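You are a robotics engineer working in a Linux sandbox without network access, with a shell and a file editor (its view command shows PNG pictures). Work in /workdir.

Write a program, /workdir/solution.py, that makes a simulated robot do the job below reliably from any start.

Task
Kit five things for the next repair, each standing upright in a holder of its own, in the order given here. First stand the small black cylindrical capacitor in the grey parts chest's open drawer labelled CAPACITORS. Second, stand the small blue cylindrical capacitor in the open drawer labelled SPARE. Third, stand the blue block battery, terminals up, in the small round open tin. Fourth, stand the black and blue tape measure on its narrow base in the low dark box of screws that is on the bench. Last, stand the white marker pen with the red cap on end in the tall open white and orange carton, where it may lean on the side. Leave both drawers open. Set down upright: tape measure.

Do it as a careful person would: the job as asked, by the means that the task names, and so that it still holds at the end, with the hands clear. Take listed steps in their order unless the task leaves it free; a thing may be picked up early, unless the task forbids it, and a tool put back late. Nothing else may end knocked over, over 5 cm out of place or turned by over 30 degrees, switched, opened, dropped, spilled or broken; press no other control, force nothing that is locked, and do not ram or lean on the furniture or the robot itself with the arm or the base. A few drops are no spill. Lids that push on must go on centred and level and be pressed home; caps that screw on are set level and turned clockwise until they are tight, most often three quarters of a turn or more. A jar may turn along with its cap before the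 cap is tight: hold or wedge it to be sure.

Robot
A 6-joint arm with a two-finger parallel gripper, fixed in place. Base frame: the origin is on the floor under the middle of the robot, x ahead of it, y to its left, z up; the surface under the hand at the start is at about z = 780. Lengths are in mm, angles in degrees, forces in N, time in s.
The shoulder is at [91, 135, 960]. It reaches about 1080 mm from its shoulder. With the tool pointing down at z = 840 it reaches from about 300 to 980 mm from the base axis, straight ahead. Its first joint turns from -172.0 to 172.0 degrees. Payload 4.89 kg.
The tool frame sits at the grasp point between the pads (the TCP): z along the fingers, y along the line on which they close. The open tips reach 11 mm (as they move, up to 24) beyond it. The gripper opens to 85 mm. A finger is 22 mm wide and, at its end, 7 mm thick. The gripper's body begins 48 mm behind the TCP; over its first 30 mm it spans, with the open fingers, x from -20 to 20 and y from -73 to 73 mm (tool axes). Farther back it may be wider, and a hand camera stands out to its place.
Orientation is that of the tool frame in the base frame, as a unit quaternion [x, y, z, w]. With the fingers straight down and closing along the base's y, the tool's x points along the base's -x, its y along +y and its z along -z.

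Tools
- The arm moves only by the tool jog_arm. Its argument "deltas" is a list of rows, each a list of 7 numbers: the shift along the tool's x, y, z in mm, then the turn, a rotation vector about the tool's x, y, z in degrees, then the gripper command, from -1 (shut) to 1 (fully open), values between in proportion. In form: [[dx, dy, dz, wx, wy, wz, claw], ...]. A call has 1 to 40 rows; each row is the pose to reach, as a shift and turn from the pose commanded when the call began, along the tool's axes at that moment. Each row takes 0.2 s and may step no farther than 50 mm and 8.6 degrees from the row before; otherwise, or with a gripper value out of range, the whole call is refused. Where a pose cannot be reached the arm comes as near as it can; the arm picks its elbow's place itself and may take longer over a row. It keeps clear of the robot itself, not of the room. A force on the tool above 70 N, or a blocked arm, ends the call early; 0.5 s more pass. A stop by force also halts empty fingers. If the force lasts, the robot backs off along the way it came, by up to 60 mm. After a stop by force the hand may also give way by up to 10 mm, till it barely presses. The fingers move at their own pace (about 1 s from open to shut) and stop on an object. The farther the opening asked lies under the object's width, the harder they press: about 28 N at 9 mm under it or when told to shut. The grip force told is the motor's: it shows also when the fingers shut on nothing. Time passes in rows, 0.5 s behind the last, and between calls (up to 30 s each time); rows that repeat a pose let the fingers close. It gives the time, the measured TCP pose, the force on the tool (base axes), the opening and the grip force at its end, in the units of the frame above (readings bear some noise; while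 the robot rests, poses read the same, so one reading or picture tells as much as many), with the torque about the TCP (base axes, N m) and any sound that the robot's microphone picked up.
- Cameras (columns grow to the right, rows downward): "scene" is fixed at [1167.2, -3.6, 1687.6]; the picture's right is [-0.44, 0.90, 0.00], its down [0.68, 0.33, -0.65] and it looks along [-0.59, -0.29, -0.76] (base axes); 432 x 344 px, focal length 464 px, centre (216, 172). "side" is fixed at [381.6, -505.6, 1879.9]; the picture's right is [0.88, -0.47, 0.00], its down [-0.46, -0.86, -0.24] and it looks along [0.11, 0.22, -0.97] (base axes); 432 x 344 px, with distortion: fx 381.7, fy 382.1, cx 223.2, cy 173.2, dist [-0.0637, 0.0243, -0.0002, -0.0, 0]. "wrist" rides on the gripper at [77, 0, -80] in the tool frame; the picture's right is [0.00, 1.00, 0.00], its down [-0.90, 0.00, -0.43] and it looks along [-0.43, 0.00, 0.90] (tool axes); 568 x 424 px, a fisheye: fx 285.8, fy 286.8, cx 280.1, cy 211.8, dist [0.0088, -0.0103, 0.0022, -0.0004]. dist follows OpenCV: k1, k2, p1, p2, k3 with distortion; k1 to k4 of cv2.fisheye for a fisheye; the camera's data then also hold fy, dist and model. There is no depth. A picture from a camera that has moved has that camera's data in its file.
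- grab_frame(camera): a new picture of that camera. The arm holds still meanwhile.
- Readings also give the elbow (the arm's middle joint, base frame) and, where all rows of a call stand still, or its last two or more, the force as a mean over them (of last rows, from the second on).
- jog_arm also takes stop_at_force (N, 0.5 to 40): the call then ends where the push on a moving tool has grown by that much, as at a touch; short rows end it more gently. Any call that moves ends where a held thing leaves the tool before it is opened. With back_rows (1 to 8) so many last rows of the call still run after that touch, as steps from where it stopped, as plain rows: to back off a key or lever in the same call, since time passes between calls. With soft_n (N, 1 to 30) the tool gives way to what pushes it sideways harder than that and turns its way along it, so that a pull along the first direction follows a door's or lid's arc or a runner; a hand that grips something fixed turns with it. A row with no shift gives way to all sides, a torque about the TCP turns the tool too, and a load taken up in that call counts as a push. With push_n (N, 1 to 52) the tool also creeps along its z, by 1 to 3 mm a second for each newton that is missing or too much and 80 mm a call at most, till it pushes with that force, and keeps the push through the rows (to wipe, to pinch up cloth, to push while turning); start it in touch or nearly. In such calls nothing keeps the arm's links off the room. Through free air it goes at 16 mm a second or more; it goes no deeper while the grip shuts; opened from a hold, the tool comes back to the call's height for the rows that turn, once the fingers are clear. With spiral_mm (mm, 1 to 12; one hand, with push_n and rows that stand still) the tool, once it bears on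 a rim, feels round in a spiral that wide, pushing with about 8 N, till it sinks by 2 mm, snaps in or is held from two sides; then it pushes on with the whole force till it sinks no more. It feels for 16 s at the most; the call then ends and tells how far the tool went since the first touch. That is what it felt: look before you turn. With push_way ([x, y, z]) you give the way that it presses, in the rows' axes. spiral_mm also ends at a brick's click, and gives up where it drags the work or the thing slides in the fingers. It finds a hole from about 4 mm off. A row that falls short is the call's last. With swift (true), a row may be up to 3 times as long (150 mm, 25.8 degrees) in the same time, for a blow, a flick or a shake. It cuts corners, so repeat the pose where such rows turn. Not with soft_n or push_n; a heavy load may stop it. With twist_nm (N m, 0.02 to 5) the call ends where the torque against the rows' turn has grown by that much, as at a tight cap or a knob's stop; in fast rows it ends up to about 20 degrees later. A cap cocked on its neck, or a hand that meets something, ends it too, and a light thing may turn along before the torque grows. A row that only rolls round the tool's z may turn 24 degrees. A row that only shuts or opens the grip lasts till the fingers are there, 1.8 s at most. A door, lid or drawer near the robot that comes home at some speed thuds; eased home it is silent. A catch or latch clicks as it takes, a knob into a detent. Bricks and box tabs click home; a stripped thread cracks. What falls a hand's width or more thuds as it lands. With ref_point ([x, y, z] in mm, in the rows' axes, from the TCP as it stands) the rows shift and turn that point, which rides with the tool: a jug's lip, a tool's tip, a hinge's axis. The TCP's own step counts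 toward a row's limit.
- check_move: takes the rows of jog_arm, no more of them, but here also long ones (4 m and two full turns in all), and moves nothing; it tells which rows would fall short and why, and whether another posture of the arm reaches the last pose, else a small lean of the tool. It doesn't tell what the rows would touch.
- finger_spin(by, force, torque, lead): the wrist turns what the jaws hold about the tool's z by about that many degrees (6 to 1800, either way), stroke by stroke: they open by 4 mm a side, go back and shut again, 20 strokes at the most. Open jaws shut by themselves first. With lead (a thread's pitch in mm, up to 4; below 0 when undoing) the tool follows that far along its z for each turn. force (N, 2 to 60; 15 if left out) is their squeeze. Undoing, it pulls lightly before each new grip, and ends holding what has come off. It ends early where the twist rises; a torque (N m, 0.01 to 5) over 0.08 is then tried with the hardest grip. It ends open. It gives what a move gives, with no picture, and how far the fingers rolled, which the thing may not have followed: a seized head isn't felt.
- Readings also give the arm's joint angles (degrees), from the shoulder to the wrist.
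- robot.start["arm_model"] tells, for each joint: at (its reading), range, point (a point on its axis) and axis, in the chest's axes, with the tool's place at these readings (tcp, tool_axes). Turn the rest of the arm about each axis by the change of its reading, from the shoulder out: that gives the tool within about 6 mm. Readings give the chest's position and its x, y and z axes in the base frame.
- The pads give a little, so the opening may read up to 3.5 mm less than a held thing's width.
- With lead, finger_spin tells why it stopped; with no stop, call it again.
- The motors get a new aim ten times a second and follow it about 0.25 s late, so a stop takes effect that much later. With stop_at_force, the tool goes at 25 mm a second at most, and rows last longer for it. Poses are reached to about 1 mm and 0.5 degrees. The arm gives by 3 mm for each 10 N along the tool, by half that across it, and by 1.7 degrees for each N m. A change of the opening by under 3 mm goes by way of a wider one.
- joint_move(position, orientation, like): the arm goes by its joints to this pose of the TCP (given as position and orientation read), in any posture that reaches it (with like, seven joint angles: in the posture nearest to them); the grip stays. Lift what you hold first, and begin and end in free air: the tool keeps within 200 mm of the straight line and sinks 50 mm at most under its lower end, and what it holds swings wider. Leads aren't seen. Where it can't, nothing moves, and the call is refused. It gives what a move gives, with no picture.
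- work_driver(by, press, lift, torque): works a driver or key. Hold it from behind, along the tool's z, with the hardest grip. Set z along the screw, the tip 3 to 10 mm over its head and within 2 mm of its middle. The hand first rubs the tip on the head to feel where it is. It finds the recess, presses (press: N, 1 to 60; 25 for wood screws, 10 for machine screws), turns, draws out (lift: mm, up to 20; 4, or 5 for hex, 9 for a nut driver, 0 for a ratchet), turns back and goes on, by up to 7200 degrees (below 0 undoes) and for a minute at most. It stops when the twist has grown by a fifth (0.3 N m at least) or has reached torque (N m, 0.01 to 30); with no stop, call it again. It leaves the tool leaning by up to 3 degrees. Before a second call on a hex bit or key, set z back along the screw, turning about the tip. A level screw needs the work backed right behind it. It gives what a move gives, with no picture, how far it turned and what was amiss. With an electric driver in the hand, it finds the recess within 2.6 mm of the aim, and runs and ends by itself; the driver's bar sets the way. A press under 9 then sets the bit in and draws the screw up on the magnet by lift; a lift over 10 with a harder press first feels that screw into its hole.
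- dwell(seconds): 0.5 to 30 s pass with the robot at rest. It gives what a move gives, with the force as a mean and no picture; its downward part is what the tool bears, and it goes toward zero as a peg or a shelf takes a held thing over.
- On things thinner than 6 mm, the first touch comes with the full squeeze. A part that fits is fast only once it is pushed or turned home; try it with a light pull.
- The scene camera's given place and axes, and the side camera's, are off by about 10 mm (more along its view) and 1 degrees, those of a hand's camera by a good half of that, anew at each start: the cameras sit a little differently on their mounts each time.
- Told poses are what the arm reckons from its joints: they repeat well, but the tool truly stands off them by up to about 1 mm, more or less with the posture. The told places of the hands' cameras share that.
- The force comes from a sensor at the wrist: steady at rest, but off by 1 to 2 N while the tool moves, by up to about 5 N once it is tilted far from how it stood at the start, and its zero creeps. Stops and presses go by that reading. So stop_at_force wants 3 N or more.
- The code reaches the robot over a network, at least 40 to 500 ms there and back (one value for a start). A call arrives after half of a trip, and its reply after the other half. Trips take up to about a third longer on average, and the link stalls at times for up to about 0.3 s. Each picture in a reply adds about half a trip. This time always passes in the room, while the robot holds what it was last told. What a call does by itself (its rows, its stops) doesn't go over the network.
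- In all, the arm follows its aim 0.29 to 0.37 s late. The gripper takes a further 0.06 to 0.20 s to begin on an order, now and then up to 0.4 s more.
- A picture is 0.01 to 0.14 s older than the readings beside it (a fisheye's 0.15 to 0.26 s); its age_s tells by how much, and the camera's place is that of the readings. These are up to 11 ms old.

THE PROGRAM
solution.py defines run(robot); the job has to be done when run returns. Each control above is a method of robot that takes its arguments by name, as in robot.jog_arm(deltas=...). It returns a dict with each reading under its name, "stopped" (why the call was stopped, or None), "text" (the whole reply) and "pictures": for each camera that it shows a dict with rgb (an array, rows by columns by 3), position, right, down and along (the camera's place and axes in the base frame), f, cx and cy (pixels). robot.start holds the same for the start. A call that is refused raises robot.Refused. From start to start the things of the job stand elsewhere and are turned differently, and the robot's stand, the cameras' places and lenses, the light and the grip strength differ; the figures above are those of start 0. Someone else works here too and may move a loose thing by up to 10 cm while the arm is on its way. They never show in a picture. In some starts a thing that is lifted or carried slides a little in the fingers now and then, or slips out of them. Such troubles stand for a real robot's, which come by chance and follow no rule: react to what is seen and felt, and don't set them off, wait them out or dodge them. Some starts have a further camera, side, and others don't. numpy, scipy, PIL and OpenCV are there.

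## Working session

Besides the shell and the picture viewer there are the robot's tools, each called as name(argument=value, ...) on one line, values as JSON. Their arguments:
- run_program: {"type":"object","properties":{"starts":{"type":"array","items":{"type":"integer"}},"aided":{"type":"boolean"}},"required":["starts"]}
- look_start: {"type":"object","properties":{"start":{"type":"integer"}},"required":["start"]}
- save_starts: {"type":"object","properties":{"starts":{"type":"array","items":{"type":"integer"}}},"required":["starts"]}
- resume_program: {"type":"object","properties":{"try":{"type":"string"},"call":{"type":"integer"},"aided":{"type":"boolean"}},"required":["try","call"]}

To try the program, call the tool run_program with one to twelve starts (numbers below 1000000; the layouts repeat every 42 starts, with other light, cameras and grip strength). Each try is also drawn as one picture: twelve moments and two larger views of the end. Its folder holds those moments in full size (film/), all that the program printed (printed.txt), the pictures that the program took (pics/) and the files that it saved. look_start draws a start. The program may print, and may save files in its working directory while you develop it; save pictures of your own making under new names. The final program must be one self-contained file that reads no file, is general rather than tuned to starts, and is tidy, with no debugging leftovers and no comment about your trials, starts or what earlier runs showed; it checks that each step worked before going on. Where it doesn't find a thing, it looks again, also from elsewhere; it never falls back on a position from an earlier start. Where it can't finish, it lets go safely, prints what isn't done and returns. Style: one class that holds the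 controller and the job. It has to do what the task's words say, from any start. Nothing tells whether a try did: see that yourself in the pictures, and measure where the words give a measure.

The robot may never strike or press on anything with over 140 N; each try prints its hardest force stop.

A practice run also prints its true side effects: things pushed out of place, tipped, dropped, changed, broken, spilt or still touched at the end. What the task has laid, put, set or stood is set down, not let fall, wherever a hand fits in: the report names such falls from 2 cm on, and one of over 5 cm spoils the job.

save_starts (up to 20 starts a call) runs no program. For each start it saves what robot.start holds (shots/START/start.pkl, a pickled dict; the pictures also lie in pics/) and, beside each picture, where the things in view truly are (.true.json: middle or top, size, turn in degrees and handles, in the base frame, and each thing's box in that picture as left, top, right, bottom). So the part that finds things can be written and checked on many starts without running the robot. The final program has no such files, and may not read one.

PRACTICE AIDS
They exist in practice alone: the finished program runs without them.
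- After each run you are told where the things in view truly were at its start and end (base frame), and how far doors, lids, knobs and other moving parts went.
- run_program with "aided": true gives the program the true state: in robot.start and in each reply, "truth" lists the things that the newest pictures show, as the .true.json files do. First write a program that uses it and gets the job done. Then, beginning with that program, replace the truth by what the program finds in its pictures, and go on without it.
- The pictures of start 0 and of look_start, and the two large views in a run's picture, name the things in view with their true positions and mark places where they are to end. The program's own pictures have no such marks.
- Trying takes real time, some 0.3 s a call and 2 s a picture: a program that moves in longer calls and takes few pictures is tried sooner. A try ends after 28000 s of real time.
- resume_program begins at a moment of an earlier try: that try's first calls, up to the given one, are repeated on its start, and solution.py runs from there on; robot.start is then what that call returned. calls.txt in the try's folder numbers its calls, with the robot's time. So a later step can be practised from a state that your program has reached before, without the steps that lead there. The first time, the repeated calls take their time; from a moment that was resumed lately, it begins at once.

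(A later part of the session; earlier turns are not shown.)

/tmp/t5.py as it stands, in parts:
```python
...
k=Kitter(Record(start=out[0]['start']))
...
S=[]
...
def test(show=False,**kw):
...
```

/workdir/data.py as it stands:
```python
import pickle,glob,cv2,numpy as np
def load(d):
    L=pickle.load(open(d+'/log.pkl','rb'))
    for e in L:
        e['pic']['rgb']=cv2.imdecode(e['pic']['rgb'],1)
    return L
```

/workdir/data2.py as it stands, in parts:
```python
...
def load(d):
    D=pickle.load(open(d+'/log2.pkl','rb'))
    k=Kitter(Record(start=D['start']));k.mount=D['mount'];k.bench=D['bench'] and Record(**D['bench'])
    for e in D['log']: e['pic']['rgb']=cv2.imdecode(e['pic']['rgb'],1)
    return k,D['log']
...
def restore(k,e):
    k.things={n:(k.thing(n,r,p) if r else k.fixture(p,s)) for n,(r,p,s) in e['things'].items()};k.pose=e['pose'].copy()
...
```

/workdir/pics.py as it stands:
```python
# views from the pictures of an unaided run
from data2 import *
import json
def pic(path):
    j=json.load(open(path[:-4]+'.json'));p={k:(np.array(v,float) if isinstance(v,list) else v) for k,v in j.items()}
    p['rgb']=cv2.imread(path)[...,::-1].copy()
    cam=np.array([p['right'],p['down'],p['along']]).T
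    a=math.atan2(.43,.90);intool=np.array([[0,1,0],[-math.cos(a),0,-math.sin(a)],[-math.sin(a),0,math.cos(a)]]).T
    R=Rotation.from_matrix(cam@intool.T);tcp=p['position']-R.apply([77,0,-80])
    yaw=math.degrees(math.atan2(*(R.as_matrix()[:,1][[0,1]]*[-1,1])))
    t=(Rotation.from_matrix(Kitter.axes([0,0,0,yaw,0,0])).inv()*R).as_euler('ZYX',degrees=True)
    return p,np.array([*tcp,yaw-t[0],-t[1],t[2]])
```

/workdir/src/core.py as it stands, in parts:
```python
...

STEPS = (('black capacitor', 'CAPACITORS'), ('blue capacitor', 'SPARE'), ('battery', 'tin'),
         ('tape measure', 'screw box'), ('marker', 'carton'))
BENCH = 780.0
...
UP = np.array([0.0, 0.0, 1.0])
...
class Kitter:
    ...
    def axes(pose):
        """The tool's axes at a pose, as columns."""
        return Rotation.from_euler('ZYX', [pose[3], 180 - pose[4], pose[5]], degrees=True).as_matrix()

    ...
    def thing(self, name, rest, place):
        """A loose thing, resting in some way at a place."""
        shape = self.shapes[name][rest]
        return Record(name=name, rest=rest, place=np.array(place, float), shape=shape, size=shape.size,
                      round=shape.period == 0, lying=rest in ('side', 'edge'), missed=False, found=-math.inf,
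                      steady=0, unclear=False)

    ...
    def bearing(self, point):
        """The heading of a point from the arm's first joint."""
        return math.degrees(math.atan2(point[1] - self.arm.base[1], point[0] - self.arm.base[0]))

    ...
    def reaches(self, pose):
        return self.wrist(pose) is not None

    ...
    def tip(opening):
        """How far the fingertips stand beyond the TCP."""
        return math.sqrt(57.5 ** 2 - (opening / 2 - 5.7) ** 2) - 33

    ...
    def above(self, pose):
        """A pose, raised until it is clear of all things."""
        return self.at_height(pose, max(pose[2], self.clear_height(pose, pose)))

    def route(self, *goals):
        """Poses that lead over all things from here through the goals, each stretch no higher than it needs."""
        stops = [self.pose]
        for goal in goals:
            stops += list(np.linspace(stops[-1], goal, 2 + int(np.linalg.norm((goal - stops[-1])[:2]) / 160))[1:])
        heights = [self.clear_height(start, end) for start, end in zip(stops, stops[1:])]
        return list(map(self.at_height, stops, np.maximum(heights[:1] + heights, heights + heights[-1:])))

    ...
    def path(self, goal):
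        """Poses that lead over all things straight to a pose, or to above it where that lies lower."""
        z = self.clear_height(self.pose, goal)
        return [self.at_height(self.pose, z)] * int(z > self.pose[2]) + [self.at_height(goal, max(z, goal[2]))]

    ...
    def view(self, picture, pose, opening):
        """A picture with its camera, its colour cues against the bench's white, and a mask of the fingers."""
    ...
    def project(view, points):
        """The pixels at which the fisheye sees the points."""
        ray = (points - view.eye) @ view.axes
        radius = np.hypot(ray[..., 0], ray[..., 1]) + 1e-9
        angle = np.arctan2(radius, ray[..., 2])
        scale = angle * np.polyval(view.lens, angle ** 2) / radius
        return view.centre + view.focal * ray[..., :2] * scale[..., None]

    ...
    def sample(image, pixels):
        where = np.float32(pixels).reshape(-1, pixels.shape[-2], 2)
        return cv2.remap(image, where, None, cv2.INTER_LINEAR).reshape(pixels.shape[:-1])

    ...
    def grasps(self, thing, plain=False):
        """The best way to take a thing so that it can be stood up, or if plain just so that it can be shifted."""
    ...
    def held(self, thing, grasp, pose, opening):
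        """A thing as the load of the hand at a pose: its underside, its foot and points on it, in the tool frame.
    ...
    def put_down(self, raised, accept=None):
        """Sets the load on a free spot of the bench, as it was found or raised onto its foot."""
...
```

View /workdir/v/a.png

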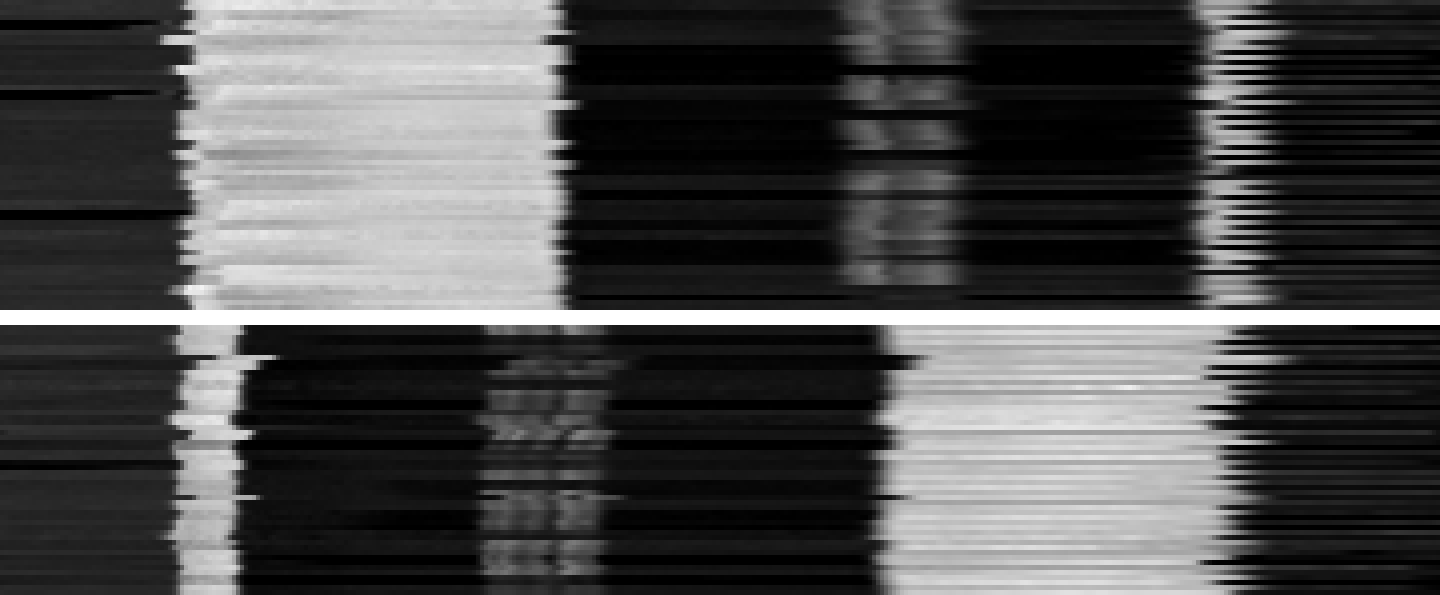

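```bash
cd /workdir && cat > /tmp/t7.py <<'EOF'
import sys; sys.path.insert(0,'/tmp')
import t5
from t5 import *
S[:]=[(o,v) for o,v in S if o['e']['pose'][2]>1050]
def gauge(k,v,pose,cloud,cap_near,prior=(0.004,0.004,0.01),w=1.2,end=65.5,R=(7.5,8,8,7)):
    centre=cloud.mean(0);a=np.linalg.svd(cloud-centre)[2][0];tip=k.tip(17)*UP
    a=a*np.sign(a@(centre-tip))
    sw,sl,sh=(x.ravel()[:,None] for x in np.meshgrid(np.arange(-10,20.),np.arange(-6,25.),np.arange(-6,12.)))
    ax=Rotation.from_rotvec(-sw*[0,1,0],degrees=True).apply(a);n=np.cross(ax,[0,1,0]);n*=-np.sign(n[0]@([77,0,-80]-centre))
    mid=tip+ax*((centre-tip)@a+sl)+n*sh
    e=-1 if cap_near else 1
    score=0
    for at,way,r in zip((-67,-61,21,end),(1,-1,1,-1),R):
        P=mid[:,None]+ax[:,None]*(e*(at+way*np.array([2*w,w,-w,-2*w])))[None,:,None]-n[:,None]*r
        score=score+k.sample(v.red,k.project(v,P@k.axes(pose).T+pose[:3]))@[.5,.5,-.5,-.5]
    cost=score-prior[0]*abs(sw[:,0])-prior[1]*abs(sl[:,0])-prior[2]*abs(sh[:,0])
    i=cost.argmax()
    return mid[i],ax[i],score[i],(sw[i,0],sl[i,0],sh[i,0])
t5.gauge=gauge
test(True,R=(8,8,8,8))
for kw in (dict(prior=(.01,.01,.05)),dict(prior=(.02,.02,.1)),dict(prior=(.02,.02,.2)),dict(prior=(.01,.01,1)),dict(prior=(.02,.02,.1),w=.8),dict(prior=(.02,.02,.1),w=1.6),dict(prior=(.02,.02,.1),end=66.5)): test(R=(8,8,8,8),**kw)
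test(True,R=(8,8,8,8),prior=(.02,.02,.1))
k2,L=load('runs/037_start203');p,pose=pic('runs/036_start203/pics/179_wrist.png');v=k2.view(p,pose,17)
cl=[o for o,_ in S if abs(o['e']['pose'][4]-45)<1][0]['e']['cloud'];r=gauge(k2,v,pose,cl,True,prior=(.02,.02,.1));print(r,pose[:3]+k.axes(pose)@(r[0]+67.5*r[1]))
EOF
time python3 /tmp/t7.py
```

```text
{'R': (8, 8, 8, 8)} gauged [-4.22 -2.98 -0.27  2.3   5.74] assumed [-19.54  -7.72  -0.25   0.82   2.73] z [-2.65  0.65  4.66] score [1.63 1.89 2.14]
runs/033_start179 39 [ 5.74 -0.64 -0.53  2.04  0.    2.    0.    3.  ]
runs/030_start157 24 [-4.22 -2.85  1.86  2.02  1.    1.   -2.   -3.  ]
runs/017_start14 68 [-4.15  0.4   1.81  2.07  1.    1.   -4.   -6.  ]
runs/025_start154 62 [ 3.93 -4.19 -1.17  1.87  0.    4.    0.    1.  ]
runs/020_start34 34 [-3.78 -3.67 -0.4   2.2   1.    0.   -2.    1.  ]
runs/027_start159 42 [ 3.76  0.38 -2.03  2.19  0.    0.    0.    4.  ]
runs/023_start136 37 [-3.72 -0.12  0.77  1.94  1.    1.   -2.   -4.  ]
runs/023_start134 47 [-3.16 -1.39  0.83  2.38  1.    2.   -2.   -5.  ]
runs/025_start147 34 [  0.1  -19.54   4.66   2.2    1.    12.    -5.    -3.  ]
runs/019_start27 53 [ -0.55 -10.66  -0.51   1.63   0.     5.     0.     1.  ]
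runs/026_start147 31 [-0.65 -9.55 -0.03  2.12  0.    4.    1.    0.  ]
runs/033_start173 27 [-0.21 -9.41  1.54  2.53  1.    7.   -2.   -4.  ]
runs/025_start145 39 [-2.98 -8.47  1.94  2.46  1.    6.   -3.   -6.  ]
cap near [-0.75 -0.25  1.54  2.18  1.    2.   -2.   -4.  ] plug near [-0.11 -0.26 -0.7   2.1   0.    0.    0.    1.  ] 55 101
{'R': (8, 8, 8, 8), 'prior': (0.01, 0.01, 0.05)} gauged [-3.78 -2.69 -0.24  2.3   5.77] assumed [-19.54  -7.72  -0.25   0.82   2.73] z [-2.65  0.38  3.95] score [1.6  1.81 2.07]
{'R': (8, 8, 8, 8), 'prior': (0.02, 0.02, 0.1)} gauged [-3.75 -2.69 -0.28  2.16  6.8 ] assumed [-19.54  -7.72  -0.25   0.82   2.73] z [-2.64  0.14  3.16] score [1.6  1.71 2.03]
{'R': (8, 8, 8, 8), 'prior': (0.02, 0.02, 0.2)} gauged [-4.07 -2.69 -0.27  2.16  6.8 ] assumed [-19.54  -7.72  -0.25   0.82   2.73] z [-2.64  0.14  3.16] score [1.6  1.68 2.02]
{'R': (8, 8, 8, 8), 'prior': (0.01, 0.01, 1)} gauged [-4.07 -2.77 -0.27  2.16  6.8 ] assumed [-19.54  -7.72  -0.25   0.82   2.73] z [-2.64  0.21  3.16] score [1.6  1.69 2.02]
{'R': (8, 8, 8, 8), 'prior': (0.02, 0.02, 0.1), 'w': 0.8} gauged [-4.03 -2.23 -0.17  2.76  6.8 ] assumed [-19.54  -7.72  -0.25   0.82   2.73] z [-2.64  0.32  3.42] score [1.15 1.24 1.58]
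{'R': (8, 8, 8, 8), 'prior': (0.02, 0.02, 0.1), 'w': 1.6} gauged [-4.07 -2.77 -0.32  2.16  6.8 ] assumed [-19.54  -7.72  -0.25   0.82   2.73] z [-2.65  0.1   4.14] score [1.9 2.  2.3]
{'R': (8, 8, 8, 8), 'prior': (0.02, 0.02, 0.1), 'end': 66.5} gauged [-3.21 -1.96  0.36  3.34  6.8 ] assumed [-19.54  -7.72  -0.25   0.82   2.73] z [-2.64 -0.06  3.16] score [1.6  1.83 2.1 ]
{'R': (8, 8, 8, 8), 'prior': (0.02, 0.02, 0.1)} gauged [-3.75 -2.69 -0.28  2.16  6.8 ] assumed [-19.54  -7.72  -0.25   0.82   2.73] z [-2.64  0.14  3.16] score [1.6  1.71 2.03]
runs/033_start179 39 [ 6.8  -0.64 -0.54  1.95  0.    4.    0.    0.  ]
runs/027_start159 42 [ 3.76  0.38 -1.02  2.11  0.    2.   -1.    0.  ]
runs/023_start136 37 [-3.75 -0.12 -0.18  1.68  1.   -1.   -1.    0.  ]
runs/030_start157 24 [-3.21 -2.85  0.92  1.88  1.    0.   -1.    0.  ]
runs/017_start14 68 [-3.09  0.4   0.92  1.76  1.   -1.   -3.   -1.  ]
runs/025_start154 62 [ 2.94 -4.19 -1.24  1.8   0.    4.    0.    0.  ]
runs/023_start139 39 [-2.92 -2.4  -1.57  2.25  0.    0.    0.    0.  ]
runs/020_start37 34 [ 2.78  0.36 -1.39  2.    0.    1.    2.    0.  ]
runs/025_start147 34 [  1.5  -19.54   3.16   2.     1.    11.    -3.     0.  ]
runs/019_start27 53 [ -1.63 -10.66   0.4    1.6    0.     5.    -1.     0.  ]
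runs/026_start147 31 [-0.65 -9.55 -0.03  2.12  0.    4.    1.    0.  ]
runs/033_start173 27 [-0.13 -9.41  0.86  2.38  1.    5.   -1.    0.  ]
runs/025_start145 39 [-0.81 -8.47  0.46  2.24  1.    4.   -1.    0.  ]
cap near [-0.42 -0.25  0.87  2.01  1.    0.    0.    0.  ] plug near [ 0.05 -0.26 -0.67  2.05  0.    0.5   0.    0.  ] 55 101
(array([28.99, -0.07, 61.46]), array([ 0.62, -0.  ,  0.79]), np.float64(1.7564402632415295), (np.float64(7.0), np.float64(-2.0), np.float64(0.0))) [611.09  18.18 933.42]
real	0m54.068s
user	0m53.176s
sys	0m1.128s
```

```bash
cd /workdir && cat > /tmp/t8.py <<'EOF'
import sys; sys.path.insert(0,'/workdir')
from pics import *
import time
k,L=load('runs/037_start203');restore(k,L[14])
print([n for n in k.things if isinstance(n,str)])
for n in ('black capacitor','blue capacitor','battery','tape measure'): k.things.pop(n,None)
m=k.things['marker'];m.place=np.array([880.3,162.6,780,150.2])
g=k.grasps(m);print(g.pose,g.aim,g.lean)
k.load=k.held(m,g,g.pose,17);k.pose=np.array([633.6,-2.3,1066,137.4,45,0])
print('limits',k.arm.limits.T,'start ok',k.reaches(k.pose),k.bearing(k.pose))
def carry(goal):
    print('goal',goal,k.reaches(goal),k.reaches(k.above(goal)))
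    start,end=(p[:2]+(k.axes(p)@k.load.cloud.mean(0))[:2] for p in (k.pose,goal))
    for stop in (start,end):
        P=k.route(k.pose+np.r_[stop-start,0,0,0,0],goal+np.r_[stop-end,0,0,0,0],goal)
        for a,b in zip(P,P[1:]): print('  ',b,[k.reaches(p) for p in np.linspace(a,b,4)])
    raise SystemExit
k.carry=carry
k.put_down(False)
EOF
python3 /tmp/t8.py
```

```text
['chest', 'SPARE', 'CAPACITORS', 'tin', 'screw box', 'carton', 'marker']
[822.8  195.53 807.04 150.2  -45.     0.  ] [49.0, 0, 9.778174593052022] [-45   0]
limits [[-160.  -85.   12.  -56. -160. -165.]
 [ 162.  104.  156.  265.  162.  167.]] start ok True -0.23977169679532012
goal [769.72 -32.79 807.04  60.   -45.     0.  ] True True
   [ 633.6    -2.3  1068.46  137.4    45.      0.  ] [True, True, True, True]
   [ 653.45   67.29 1068.46   60.    -45.      0.  ] [True, True, True, True]
   [769.72 -32.79 959.04  60.   -45.     0.  ] [True, True, True, True]
   [ 749.87 -102.38 1065.76  137.4    45.      0.  ] [True, False, False, False]
   [769.72 -32.79 947.46  60.   -45.     0.  ] [False, True, True, True]
   [769.72 -32.79 937.04  60.   -45.     0.  ] [True, True, True, True]
```

```bash
cd /workdir && cat > /tmp/t8.py <<'EOF'
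import sys; sys.path.insert(0,'/workdir')
from pics import *
import time
k,L=load('runs/037_start203');restore(k,L[14])
for n in ('black capacitor','blue capacitor','battery','tape measure'): k.things.pop(n,None)
for n in ('tin','screw box'): k.things[n]=k.thing(n,'filled',k.things[n].place)
k.things['carton'].place=np.array([621.4,8.6,780,-40.7])
m=k.things['marker'];m.place=np.array([880.3,162.6,780,150.2])
g=k.grasps(m)
k.load=k.held(m,g,g.pose,17)
def carry(goal):
    start,end=(p[:2]+(k.axes(p)@k.load.cloud.mean(0))[:2] for p in (k.pose,goal))
    print(k.pose,k.reaches(k.pose),'goal',goal)
    P=k.route(k.pose,goal+np.r_[start-end,0,0,0,0],goal)
    print('    ',P[0],k.reaches(P[0]),[[int(k.reaches(p)) for p in np.linspace(a,b,4)] for a,b in zip(P,P[1:])])
    raise InterruptedError
k.carry=carry
for yaw in (137.4,139.3,141):
  for z in (1050,1066,1080):
    k.pose=np.array([635,-3.5,z,yaw,45,0])
    try:k.put_down(False)
    except InterruptedError: pass
for yaw in (135,137,139,141,143): print(yaw,[k.reaches(np.array([635,-3.5,z,yaw,t,0])) for z in (930,1000,1066,1080) for t in (45,35)])
EOF
python3 /tmp/t8.py
```

```text
[ 635.    -3.5 1050.   137.4   45.     0. ] True goal [769.72 -32.79 807.04  60.   -45.     0.  ]
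     [ 635.     -3.5  1065.76  137.4    45.      0.  ] True [[1, 1, 1, 1], [1, 1, 1, 1], [1, 1, 1, 1]]
[ 635.    -3.5 1066.   137.4   45.     0. ] True goal [769.72 -32.79 807.04  60.   -45.     0.  ]
     [ 635.     -3.5  1065.76  137.4    45.      0.  ] True [[1, 1, 1, 1], [1, 1, 1, 1], [1, 1, 1, 1]]
[ 635.    -3.5 1080.   137.4   45.     0. ] True goal [769.72 -32.79 807.04  60.   -45.     0.  ]
     [ 635.     -3.5  1065.76  137.4    45.      0.  ] True [[1, 1, 1, 1], [1, 1, 1, 1], [1, 1, 1, 1]]
[ 635.    -3.5 1050.   139.3   45.     0. ] False goal [769.72 -32.79 807.04  60.   -45.     0.  ]
     [ 635.     -3.5  1065.76  139.3    45.      0.  ] False [[0, 0, 0, 0], [0, 1, 1, 1], [1, 1, 1, 1]]
[ 635.    -3.5 1066.   139.3   45.     0. ] False goal [769.72 -32.79 807.04  60.   -45.     0.  ]
     [ 635.     -3.5  1065.76  139.3    45.      0.  ] False [[0, 0, 0, 0], [0, 1, 1, 1], [1, 1, 1, 1]]
[ 635.    -3.5 1080.   139.3   45.     0. ] False goal [769.72 -32.79 807.04  60.   -45.     0.  ]
     [ 635.     -3.5  1065.76  139.3    45.      0.  ] False [[0, 0, 0, 0], [0, 1, 1, 1], [1, 1, 1, 1]]
[ 635.    -3.5 1050.   141.    45.     0. ] False goal [769.72 -32.79 807.04  60.   -45.     0.  ]
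     [ 635.     -3.5  1065.76  141.     45.      0.  ] False [[0, 0, 0, 0], [0, 1, 1, 1], [1, 1, 1, 1]]
[ 635.    -3.5 1066.   141.    45.     0. ] False goal [769.72 -32.79 807.04  60.   -45.     0.  ]
     [ 635.     -3.5  1065.76  141.     45.      0.  ] False [[0, 0, 0, 0], [0, 1, 1, 1], [1, 1, 1, 1]]
[ 635.    -3.5 1080.   141.    45.     0. ] False goal [769.72 -32.79 807.04  60.   -45.     0.  ]
     [ 635.     -3.5  1065.76  141.     45.      0.  ] False [[0, 0, 0, 0], [0, 1, 1, 1], [1, 1, 1, 1]]
135 [True, True, True, True, True, True, True, True]
137 [True, True, True, True, True, True, True, True]
139 [True, True, True, True, True, True, True, True]
141 [False, True, False, True, False, True, False, True]
143 [False, True, False, True, False, True, False, True]
```

```bash
cd /workdir && sed -n 1,420p src/core.py
```

```text
"""Kits five things into their holders, guided by the wrist camera and the force sensor.

Lengths are in mm and angles in degrees, in the base frame.
A pose of the hand is [x, y, z, yaw, tilt, roll]: at tilt 0 the fingers point down and the
camera looks along the heading yaw; a positive tilt swings the fingers toward that heading.
A place of a thing is [x, y, z, yaw]: the middle of its underside and the heading of its length.
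The heading of a lying thing points from its foot to its top.
"""
import math
from types import SimpleNamespace as Record

import cv2
import numpy as np
from scipy.spatial.transform import Rotation

STEPS = (('black capacitor', 'CAPACITORS'), ('blue capacitor', 'SPARE'), ('battery', 'tin'),
         ('tape measure', 'screw box'), ('marker', 'carton'))
BENCH = 780.0
STRIP = 350.0
DRAWER_FLOOR = 121.0
DRAWER_RIM = 161.0
# How far someone else may move a loose thing.
STRAY = 100.0
# How far a thing can slide down in the fingers and still be held.
SLIDE = 28.0
UP = np.array([0.0, 0.0, 1.0])

# Survey stations: depth from the bench's edge, height, turn from facing the bench, tilt, roll.
STATIONS = ((170, 280, 25, -10, 0), (60, 260, -30, 0, 0), (230, 260, 0, -25, 0), (100, 280, 0, 10, 18),
            (230, 270, 40, -25, 0), (80, 280, -40, -10, -15), (200, 260, 0, -20, 0))
BACK_STATIONS = ((400, 270, 0, 10, 0), (430, 270, 0, 5, 0), (440, 380, 0, 28, 0))
# How high over an upright thing's foot the fingertips go, so that they fit its holder.
GRIP_HEIGHT = {'black capacitor': 5, 'blue capacitor': 5, 'battery': 30, 'tape measure': 41, 'marker': 118}
# How far the hand eases up and the fingers open to let go, so that they do not wedge in a narrow holder.
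RELEASE = {'battery': (0, 4.5), 'marker': (4, 3.5)}
# The colour that a thing shows over its holder, and the least share of its outline that it fills.
TELLTALE = {'battery': ('blue', 0.3), 'tape measure': ('blue', 0.03), 'marker': ('red', 0.06)}


class Kitter:
    """The controller and the job. InterruptedError means 'look and try again', RuntimeError 'give up'."""

    def __init__(self, robot):
        self.robot = robot
        self.reading = robot.start
        self.pose = np.zeros(6)
        self.pose = self.measured()
        self.home = self.pose.copy()
        self.grip = 85.0
        self.load = None
        self.mount = np.zeros(6)
        self.bench = None
        self.first = Record(views=[], things=[])
        self.things = {}
        self.shapes = self.catalogue()
        self.arm = self.build(robot.start['arm_model'], robot.start['chest position'])

    # Geometry

    @staticmethod
    def heading(yaw):
        return np.array([math.cos(math.radians(yaw)), math.sin(math.radians(yaw)), 0.0])

    @staticmethod
    def wrap(angle, period=360.0):
        return (angle + period / 2) % period - period / 2

    @staticmethod
    def axes(pose):
        """The tool's axes at a pose, as columns."""
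        return Rotation.from_euler('ZYX', [pose[3], 180 - pose[4], pose[5]], degrees=True).as_matrix()

    def frame(self, place):
        return np.array([self.heading(place[3]), self.heading(place[3] + 90), UP])

    def world(self, points, place):
        """Points given in the frame of a place, in the base frame."""
        return np.asarray(points, float) @ self.frame(place) + place[:3]

    def local(self, points, place):
        """Points given in the base frame, in the frame of a place."""
        return (points - place[:3]) @ self.frame(place).T

    @staticmethod
    def block(length, width, *heights):
        return np.array([(i * length / 2, j * width / 2, z) for i in (-1, 1) for j in (-1, 1) for z in heights])

    def rod(self, radius, *heights):
        return np.array([radius * self.heading(a) + z * UP for a in range(0, 360, 15) for z in heights])

    def catalogue(self):
        """The shape of each thing in each way that it can rest.

        parts: convex outlines that are darker or redder than what lies round them; levels: heights of their edges;
        size: length, width and height; period: the turn after which it looks the same (0 if round);
        dark, blue, red: the range of the first part's mean colour; white: a part that is white;
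        slack: how far a true edge may lie from the outline.
        """
        def shape(parts, levels, size, period, dark=(0, 1), blue=(0, 1), red=(0, 0.2), white=None):
            return Record(parts=parts, levels=levels, size=np.array(size, float), period=period, white=white,
                          tones=np.array([dark, blue, red]), cue='red' if red[0] else 'dark',
                          slack=0.7 + min(max(size), 100) / 90)

        def laid(points, middle, lift):
            return points[:, [2, 1, 0]] + [-middle, 0, lift]

        block, rod = self.block, self.rod
        can, cell = rod(8, 0, 25.3), block(25.5, 17, 0, 44.5)
        arch = [(34.6 * math.cos(a), 33 + 33.3 * math.sin(a)) for a in np.linspace(0, math.pi, 13)]
        case = np.vstack([[(x, y, z) for x, z in [(-34.6, 0), (34.6, 0)] + arch for y in (-15, 15)],
                          rod(26.5, -18.6, 18.6)[:, [0, 2, 1]] + 33 * UP])
        shapes = {name: {'up': shape([can], (0, 25.3), (16, 16, 36), 0, (0.38, 1), blue),
                         'side': shape([laid(can, 12.6, 8)], (8,), (25, 16, 16), 180, (0.45, 1), blue)}
                  for name, blue in (('black capacitor', (0, 0.04)), ('blue capacitor', (0.08, 0.6)))}
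        blue = (0.3, 1)
        shapes['battery'] = {
            'up': shape([cell], (0, 44.5), (26, 17.5, 48), 180, blue=blue),
            'edge': shape([laid(cell, 22.3, 12.8)], (0, 25.5), (45, 17.5, 26), 180, blue=blue),
            'side': shape([laid(cell[:, [1, 0, 2]], 22.3, 8.5)], (0, 17), (45, 26, 17.5), 180, blue=blue)}
        shapes['tape measure'] = {
            'up': shape([case], (0, 33, 50), (72, 32, 67), 180, (0.5, 1), (0.05, 0.5)),
            'side': shape([laid(case[:, [1, 0, 2]], 33.2, 16)], (1, 31), (67, 70, 32), 360, (0.4, 1), (0.05, 0.6))}
        shapes['marker'] = {
            'side': shape([laid(rod(8.3, 22, 66), 0, 9), laid(rod(7.4, -67, -61.6), 0, 9)], (9,),
                          (135, 18, 18), 360, red=(0.55, 1), white=laid(rod(8, -60, 18), 0, 9)),
            'up': shape([rod(8.3, 89.5, 133.5)], (89.5, 133.5), (18, 18, 135), 0, red=(0.55, 1), white=rod(8, 8, 85)),
            'down': shape([rod(8, 125, 134), rod(8.3, 1, 36)], (1, 134), (18, 18, 135), 0, red=(0.55, 1),
                          white=rod(8, 49, 122)),
            'stowed': shape([block(44, 44, 120, 136)], (), (18, 18, 135), 0)}
        shapes['tin'] = {'up': shape([rod(23.6, 0, 37.7)], (0, 37.7), (48, 48, 38), 0, (0.58, 1), (0, 0.05))}
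        shapes['screw box'] = {'up': shape([np.vstack([block(106, 62, 0, 28), block(98, 54, 54)])], (0, 28, 54),
                                           (112, 72, 54), 180, (0.5, 1))}
        shapes['carton'] = {'up': shape([block(49, 49, 119)], (119,), (62, 62, 120), 90, (0.45, 1), (0, 0.05))}
        for name, height in (('tin', 51), ('screw box', 70), ('carton', 138)):
            empty = shapes[name]['up']
            shapes[name]['filled'] = shape(empty.parts, empty.levels, (*empty.size[:2], height), empty.period,
                                           (0.25, 1), red=(0, 0.7))
        shapes['chest'] = {'up': shape([block(160, 291, 166)], (166,), (160, 291, 166), 180, (0.45, 1), (0.04, 0.6))}
        shapes['knob'] = {'up': shape([laid(rod(6.4, 0, 6.4), 3.2, 134)], (134,), (7, 13, 141), 0, (0.4, 1))}
        return shapes

    def thing(self, name, rest, place):
        """A loose thing, resting in some way at a place."""
        shape = self.shapes[name][rest]
        return Record(name=name, rest=rest, place=np.array(place, float), shape=shape, size=shape.size,
                      round=shape.period == 0, lying=rest in ('side', 'edge'), missed=False, found=-math.inf,
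                      steady=0, unclear=False)

    @staticmethod
    def fixture(place, size):
        """A fixed block that the hand has to keep clear of."""
        return Record(place=np.array(place, float), size=np.array(size, float), round=False, shape=None, missed=False)

    def beside(self, thing, points):
        """How far the points lie from a thing's footprint, below zero within it."""
        corner = thing.size[0] / 2 if thing.round else 0
        beyond = np.abs(self.local(points, thing.place)[..., :2]) - thing.size[:2] / 2 + corner
        return np.linalg.norm(np.maximum(beyond, 0), axis=-1) + np.minimum(beyond.max(-1), 0) - corner

    # The arm

    def build(self, model, chest):
        """The arm's measures: upper arm, forearm and wrist link swing in an upright plane, set off to one side."""
        turning = np.any(model['axis'], axis=1)
        at, limits, point, axis = (np.array(model[key], float)[turning] for key in ('at', 'range', 'point', 'axis'))
        tool = (model['tcp'] - point[4]) @ axis[5]
        joints = self.local(np.vstack([point[1:4], model['tcp'] - tool * axis[5]]), np.r_[point[0], at[0]])
        return Record(base=point[0] + chest, tool=tool, offset=joints[3, 1], limits=limits + [10, -8],
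                      lengths=np.linalg.norm(np.diff(joints[:, ::2], axis=0), axis=1))

    def measured(self):
        """The pose that the last reading tells."""
        upright = Rotation.from_matrix(self.axes([0, 0, 0, self.pose[3], 0, 0]))
        turn = (upright.inv() * Rotation.from_quat(self.reading['orientation'])).as_euler('ZYX', degrees=True)
        return np.array([*self.reading['position'], self.pose[3] - turn[0], -turn[1], turn[2]])

    def rows(self, poses):
        """The poses as rows for jog_arm."""
        back = self.axes(self.pose).T
        return [[*map(float, back @ (pose[:3] - self.pose[:3])),
                 *map(float, Rotation.from_matrix(back @ self.axes(pose)).as_rotvec(degrees=True)),
                 float(self.grip / 42.5 - 1)] for pose in poses]

    def send(self, poses, **limits):
        """Runs through the poses and tells whether the hand got there."""
        for first in range(0, len(poses), 40):
            part = poses[first:first + 40]
            self.reading = self.robot.jog_arm(deltas=self.rows(part), **limits)
            self.pose = np.array(part[-1], float)
            error = self.measured() - self.pose
            short = bool(self.reading['stopped']) or np.linalg.norm(error[:3]) > 6
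            self.pose += error * (1 if short else 0.5)
            if self.load:
                self.check_load()
            if short:
                return False
        return True

    def check_load(self):
        """Notices when the held thing is gone."""
        load = self.load
        if self.reading['opening'] < load.width - 6 or 'left the tool' in (self.reading['stopped'] or ''):
            self.load = None
            load.thing.place[:2] = (self.pose[:3] + self.axes(self.pose) @ load.cloud.mean(0))[:2]
            raise InterruptedError(f'the {load.thing.name} slipped out of the fingers')

    def eased(self, goals, pace=1.0):
        """The rows' poses for straight legs through the goals, each begun and ended gently, and a rest."""
        poses = [self.pose]
        for goal in goals:
            start = poses[-1]
            way = np.array(goal, float) - start
            rows = max(np.linalg.norm(way[:3]) / 45 / pace, np.linalg.norm(way[3:]) / 7.5)
            steps = np.ones(1) if rows < 0.3 else np.r_[0.3, 0.7, np.ones(max(math.ceil(rows) - 2, 0)), 0.7, 0.3]
            poses += [start + share * way for share in np.cumsum(steps) / steps.sum()]
        return poses[1:] + poses[-1:] * 2

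    def move(self, *goals, pace=1.0):
        if not self.send(self.eased(goals, pace)):
            raise InterruptedError('the arm did not get there')

    def creep(self, z, step=5.0, force=6.0):
        """Goes slowly up or down to a height and tells whether it met something on the way."""
        count = max(1, math.ceil(abs(z - self.pose[2]) / step))
        heights = np.linspace(self.pose[2], z, count + 1)[1:]
        return not self.send([self.at_height(self.pose, h) for h in heights], stop_at_force=force)

    def set_grip(self, opening):
        self.grip = min(opening, 85.0)
        self.send([self.pose] * 3)

    @staticmethod
    def at_height(pose, z):
        return np.r_[pose[:2], z, pose[3:]]

    def bearing(self, point):
        """The heading of a point from the arm's first joint."""
        return math.degrees(math.atan2(point[1] - self.arm.base[1], point[0] - self.arm.base[0]))

    def wrist(self, pose):
        """Points along the wrist's links with the hand at a pose, or None where that is out of easy reach."""
        arm, (upper, fore, link) = self.arm, self.arm.lengths
        centre = pose[:3] - arm.tool * self.axes(pose)[:, 2]
        radius = np.linalg.norm((centre - arm.base)[:2])
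        plane = np.r_[arm.base, self.bearing(centre) - math.degrees(math.asin(min(arm.offset / radius, 1)))]
        turn = Rotation.from_matrix(self.frame(plane) @ self.axes(pose) @ self.axes(np.zeros(6)).T)
        pitch, bend, spin = turn.as_euler('YXZ', degrees=True)
        joint = self.local(centre, plane) - link * self.heading(-pitch)[[0, 2, 1]]
        cosine = (joint[0] ** 2 + joint[2] ** 2 - upper ** 2 - fore ** 2) / (2 * upper * fore)
        elbow = math.acos(np.clip(cosine, -1, 1))
        lean = math.atan2(joint[0], joint[2]) - math.atan2(fore * math.sin(elbow), upper + fore * math.cos(elbow))
        angles = np.array([plane[3], math.degrees(lean), math.degrees(elbow), math.degrees(lean + elbow) - pitch,
                           90 - bend, plane[3] - pose[3] + self.wrap(pose[3] - plane[3] - spin)])
        if radius < arm.offset + 20 or np.any((angles < arm.limits[:, 0]) | (angles > arm.limits[:, 1])):
            return None
        inner, outer = self.world([joint * [1, 0, 1], joint], plane)
        return np.vstack([np.linspace(inner, outer, 4), np.linspace(outer, centre, 3)])

    def reaches(self, pose):
        return self.wrist(pose) is not None

    # Room for the hand

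    @staticmethod
    def tip(opening):
        """How far the fingertips stand beyond the TCP."""
        return math.sqrt(57.5 ** 2 - (opening / 2 - 5.7) ** 2) - 33

    def hand(self, opening):
        """Points on and between the fingers, on the gripper's body and on the camera, in the tool frame."""
        inner, tip = opening / 2, self.tip(opening)
        outer, back = 62 + opening / 12, -63 - opening / 3.5
        finger = [(11, inner + 7.5, tip), (11, inner + 18, tip - 24), (14, inner + 31, tip - 47), (20, outer, back),
                  (20, outer, back - 10)]
        points = [(i * x, j * y, z) for a, b in zip(finger, finger[1:]) for x, y, z in np.linspace(a, b, 4)
                  for i in (-1, 1) for j in np.linspace(-1, 1, 9)]
        points += [(0, j * y, z) for _, y, z in finger for j in np.linspace(-1, 1, 5)]
        points += [(x, y, -60) for x in (-20, 0, 20) for y in range(-30, 31, 15)]
        points += [42 * self.heading(a) + z * UP for a in range(0, 360, 30) for z in range(-85, -290, -20)]
        points += [(x, y, z) for x in (-56, -38) for y in (-18, 0, 18) for z in (-58, -85, -112)]
        points += [(x, y, z) for x in (58, 80, 104) for y in (-18, 0, 18) for z in (-68, -90, -115)]
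        return np.array(points, float)

    def burden(self):
        """Points on the hand and on what it holds."""
        return np.vstack([self.hand(self.load.width), self.load.cloud]) if self.load else self.hand(self.grip)

    def obstacles(self, skip=()):
        return [thing for thing in self.things.values()
                if not any(thing is other for other in skip) and not (self.load and thing is self.load.thing)]

    def gap(self, points, skip=()):
        """The least distance from the points to any known thing."""
        return min((np.maximum(self.beside(thing, points), points[:, 2] - thing.place[2] - thing.size[2]).min()
                    for thing in self.obstacles(skip)), default=99.0)

    def clear_height(self, start, goal):
        """The lowest height of the TCP at which hand and load pass over everything on a leg.

        Loose things get room to have strayed, except where the hand is down beside them already.
        """
        way, cloud = goal - start, self.burden()
        count = 2 + int(np.linalg.norm(way[:2]) / 20 + np.linalg.norm(way[3:]) / 10)
        points = np.vstack([cloud @ self.axes(pose).T + [*pose[:2], 0] for pose in np.linspace(start, goal, count)])
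        now = cloud @ self.axes(self.pose).T + self.pose[:3]
        least = np.full(len(points), BENCH + (SLIDE + 3 if self.load else 145))
        for thing in self.obstacles():
            distance, top = self.beside(thing, points), thing.place[2] + thing.size[2]
            least = np.maximum(least, (top + (SLIDE + 4 if self.load else 20)) * (distance < 15))
            if thing.shape:
                margin = self.beside(thing, now[now[:, 2] < top]).min(initial=STRAY + 10) - 5
                least = np.maximum(least, (top + 10) * (distance < margin))
        return (least - points[:, 2]).max()

    def above(self, pose):
        """A pose, raised until it is clear of all things."""
        return self.at_height(pose, max(pose[2], self.clear_height(pose, pose)))

    def route(self, *goals):
        """Poses that lead over all things from here through the goals, each stretch no higher than it needs."""
        stops = [self.pose]
        for goal in goals:
            stops += list(np.linspace(stops[-1], goal, 2 + int(np.linalg.norm((goal - stops[-1])[:2]) / 160))[1:])
        heights = [self.clear_height(start, end) for start, end in zip(stops, stops[1:])]
        return list(map(self.at_height, stops, np.maximum(heights[:1] + heights, heights + heights[-1:])))

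    def reachable(self, poses):
        """Whether the arm can follow straight legs through the poses."""
        between = [pose for a, b in zip(poses, poses[1:]) for pose in np.linspace(a, b, 4)[1:]]
        return all(self.reaches(pose) for pose in poses[:1] + between)

    def path(self, goal):
        """Poses that lead over all things straight to a pose, or to above it where that lies lower."""
        z = self.clear_height(self.pose, goal)
        return [self.at_height(self.pose, z)] * int(z > self.pose[2]) + [self.at_height(goal, max(z, goal[2]))]

    def travel(self, goal):
        """Goes to a pose or to above it, turning nearer the base first if the straight way is out of reach."""
        if not self.reachable([self.pose] + self.path(goal)):
            self.peer([goal - np.r_[120 * self.heading(self.bearing(goal)), 0, 0, 0]])
        self.move(*self.path(goal))

    def peer(self, poses):
        """Goes to the first of some viewpoints that lies within reach, and tells whether it did."""
        for pose in poses:
            path = self.path(pose)
            if self.reaches(path[-1]):
                return self.send(self.eased(path))
        return False

    def choose(self, options, opening, skip=(), accept=None, least=1.5):
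        """The cheapest option whose pose lies within reach and leaves the least room, or more, round the hand."""
        for option in options:
            option.gap = self.gap(self.hand(opening(option)) @ self.axes(option.pose).T + option.pose[:3], skip)
            option.cost -= min(option.gap, 12) + 8 * min(option.gap - 3, 0)
        for option in sorted(options, key=lambda option: option.cost):
            if (option.gap > least and self.reaches(option.pose) and self.gap(self.wrist(option.pose)) > 65
                    and self.reaches(self.above(option.pose)) and (accept is None or accept(option))):
                return option
        return None

    def yaws(self, point, step, phase=0.0):
        """The headings of the hand, a step apart, that the wrist can take at a point."""
        bearing = self.bearing(point)
        first = bearing - 180 + (phase - bearing + 180) % step
        return np.arange(first, bearing + 150, step)

    def room(self, points):
        """How far points on the bench lie from its edges and from anything on it."""
        cells = (self.local(points, self.bench.place)[..., :2] - self.bench.corner) / 4
        room = self.sample(self.bench.room, cells)
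        return np.min([room] + [self.beside(thing, points) for thing in self.obstacles()], axis=0)

    def strip(self, cell):
        """A grid over the front strip of the bench, where the loose things are."""
        return self.grid(self.bench.place, (STRIP / 2 + 10, self.bench.length / 2), cell)

    def grid(self, place, half, cell):
        """A level grid of points round a place."""
        x, y = np.meshgrid(*(np.arange(-h, h + cell, cell) for h in half))
        return self.world(np.dstack([x, y, 0 * x]), place)

    # Pictures

    def shoot(self):
        """A wrist picture, with the pose and the opening that go with it."""
        picture = self.robot.grab_frame(camera='wrist')['pictures']['wrist']
        return picture, self.pose.copy(), self.reading['opening']

    def look(self):
        """A new view. Loose things that it should show plainly, but does not, are marked as missed."""
        view = self.view(*self.shoot())
        for thing in self.obstacles():
            if thing.shape and self.reading['time_s'] > thing.found + 90 and self.in_sight(thing, view):
                same = self.thing(thing.name, thing.rest, thing.place)
                self.fit(same, [view], (3, 1))
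                thing.missed = self.score(same, [view]) < 0.55
        return view

    def in_sight(self, thing, view):
        """Whether a thing is near and nothing known hides it from a view."""
        line = self.outline(view, self.world(thing.shape.parts[0], thing.place))
        if line is None or len(line.points) < 40 or np.linalg.norm(thing.place[:2] - view.eye[:2]) > 330:
            return False
        return self.gap(np.linspace(line.points[::4], view.eye, 30)[2:].reshape(-1, 3), [thing]) > 0

    def view(self, picture, pose, opening):
        """A picture with its camera, its colour cues against the bench's white, and a mask of the fingers."""
        left, _, right = np.linalg.svd(np.array([picture['right'], picture['down'], picture['along']]).T)
        told = left @ right
        view = Record(eye=picture['position'] + told @ self.mount[:3],
                      axes=told @ Rotation.from_rotvec(self.mount[3:], degrees=True).as_matrix(),
                      centre=np.array([picture['cx'], picture['cy']]), focal=np.array([picture['f'], picture['fy']]),
                      lens=[*picture['dist'][::-1], 1], grey=cv2.cvtColor(picture['rgb'], cv2.COLOR_RGB2GRAY))
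        rgb = cv2.GaussianBlur(picture['rgb'].astype(np.float32), (0, 0), 0.6)
        least = rgb.min(2)
        low, high = np.percentile(least, [80, 97])
        red, green, blue = (rgb / rgb[(least >= low) & (least <= high)].mean(0)).transpose(2, 0, 1)
        view.ink = np.clip(1 - np.minimum(red, np.minimum(green, blue)), 0, 1)
        view.blue = np.clip(2.5 * (blue - red) / (blue + red + 0.15), 0, 1)
```

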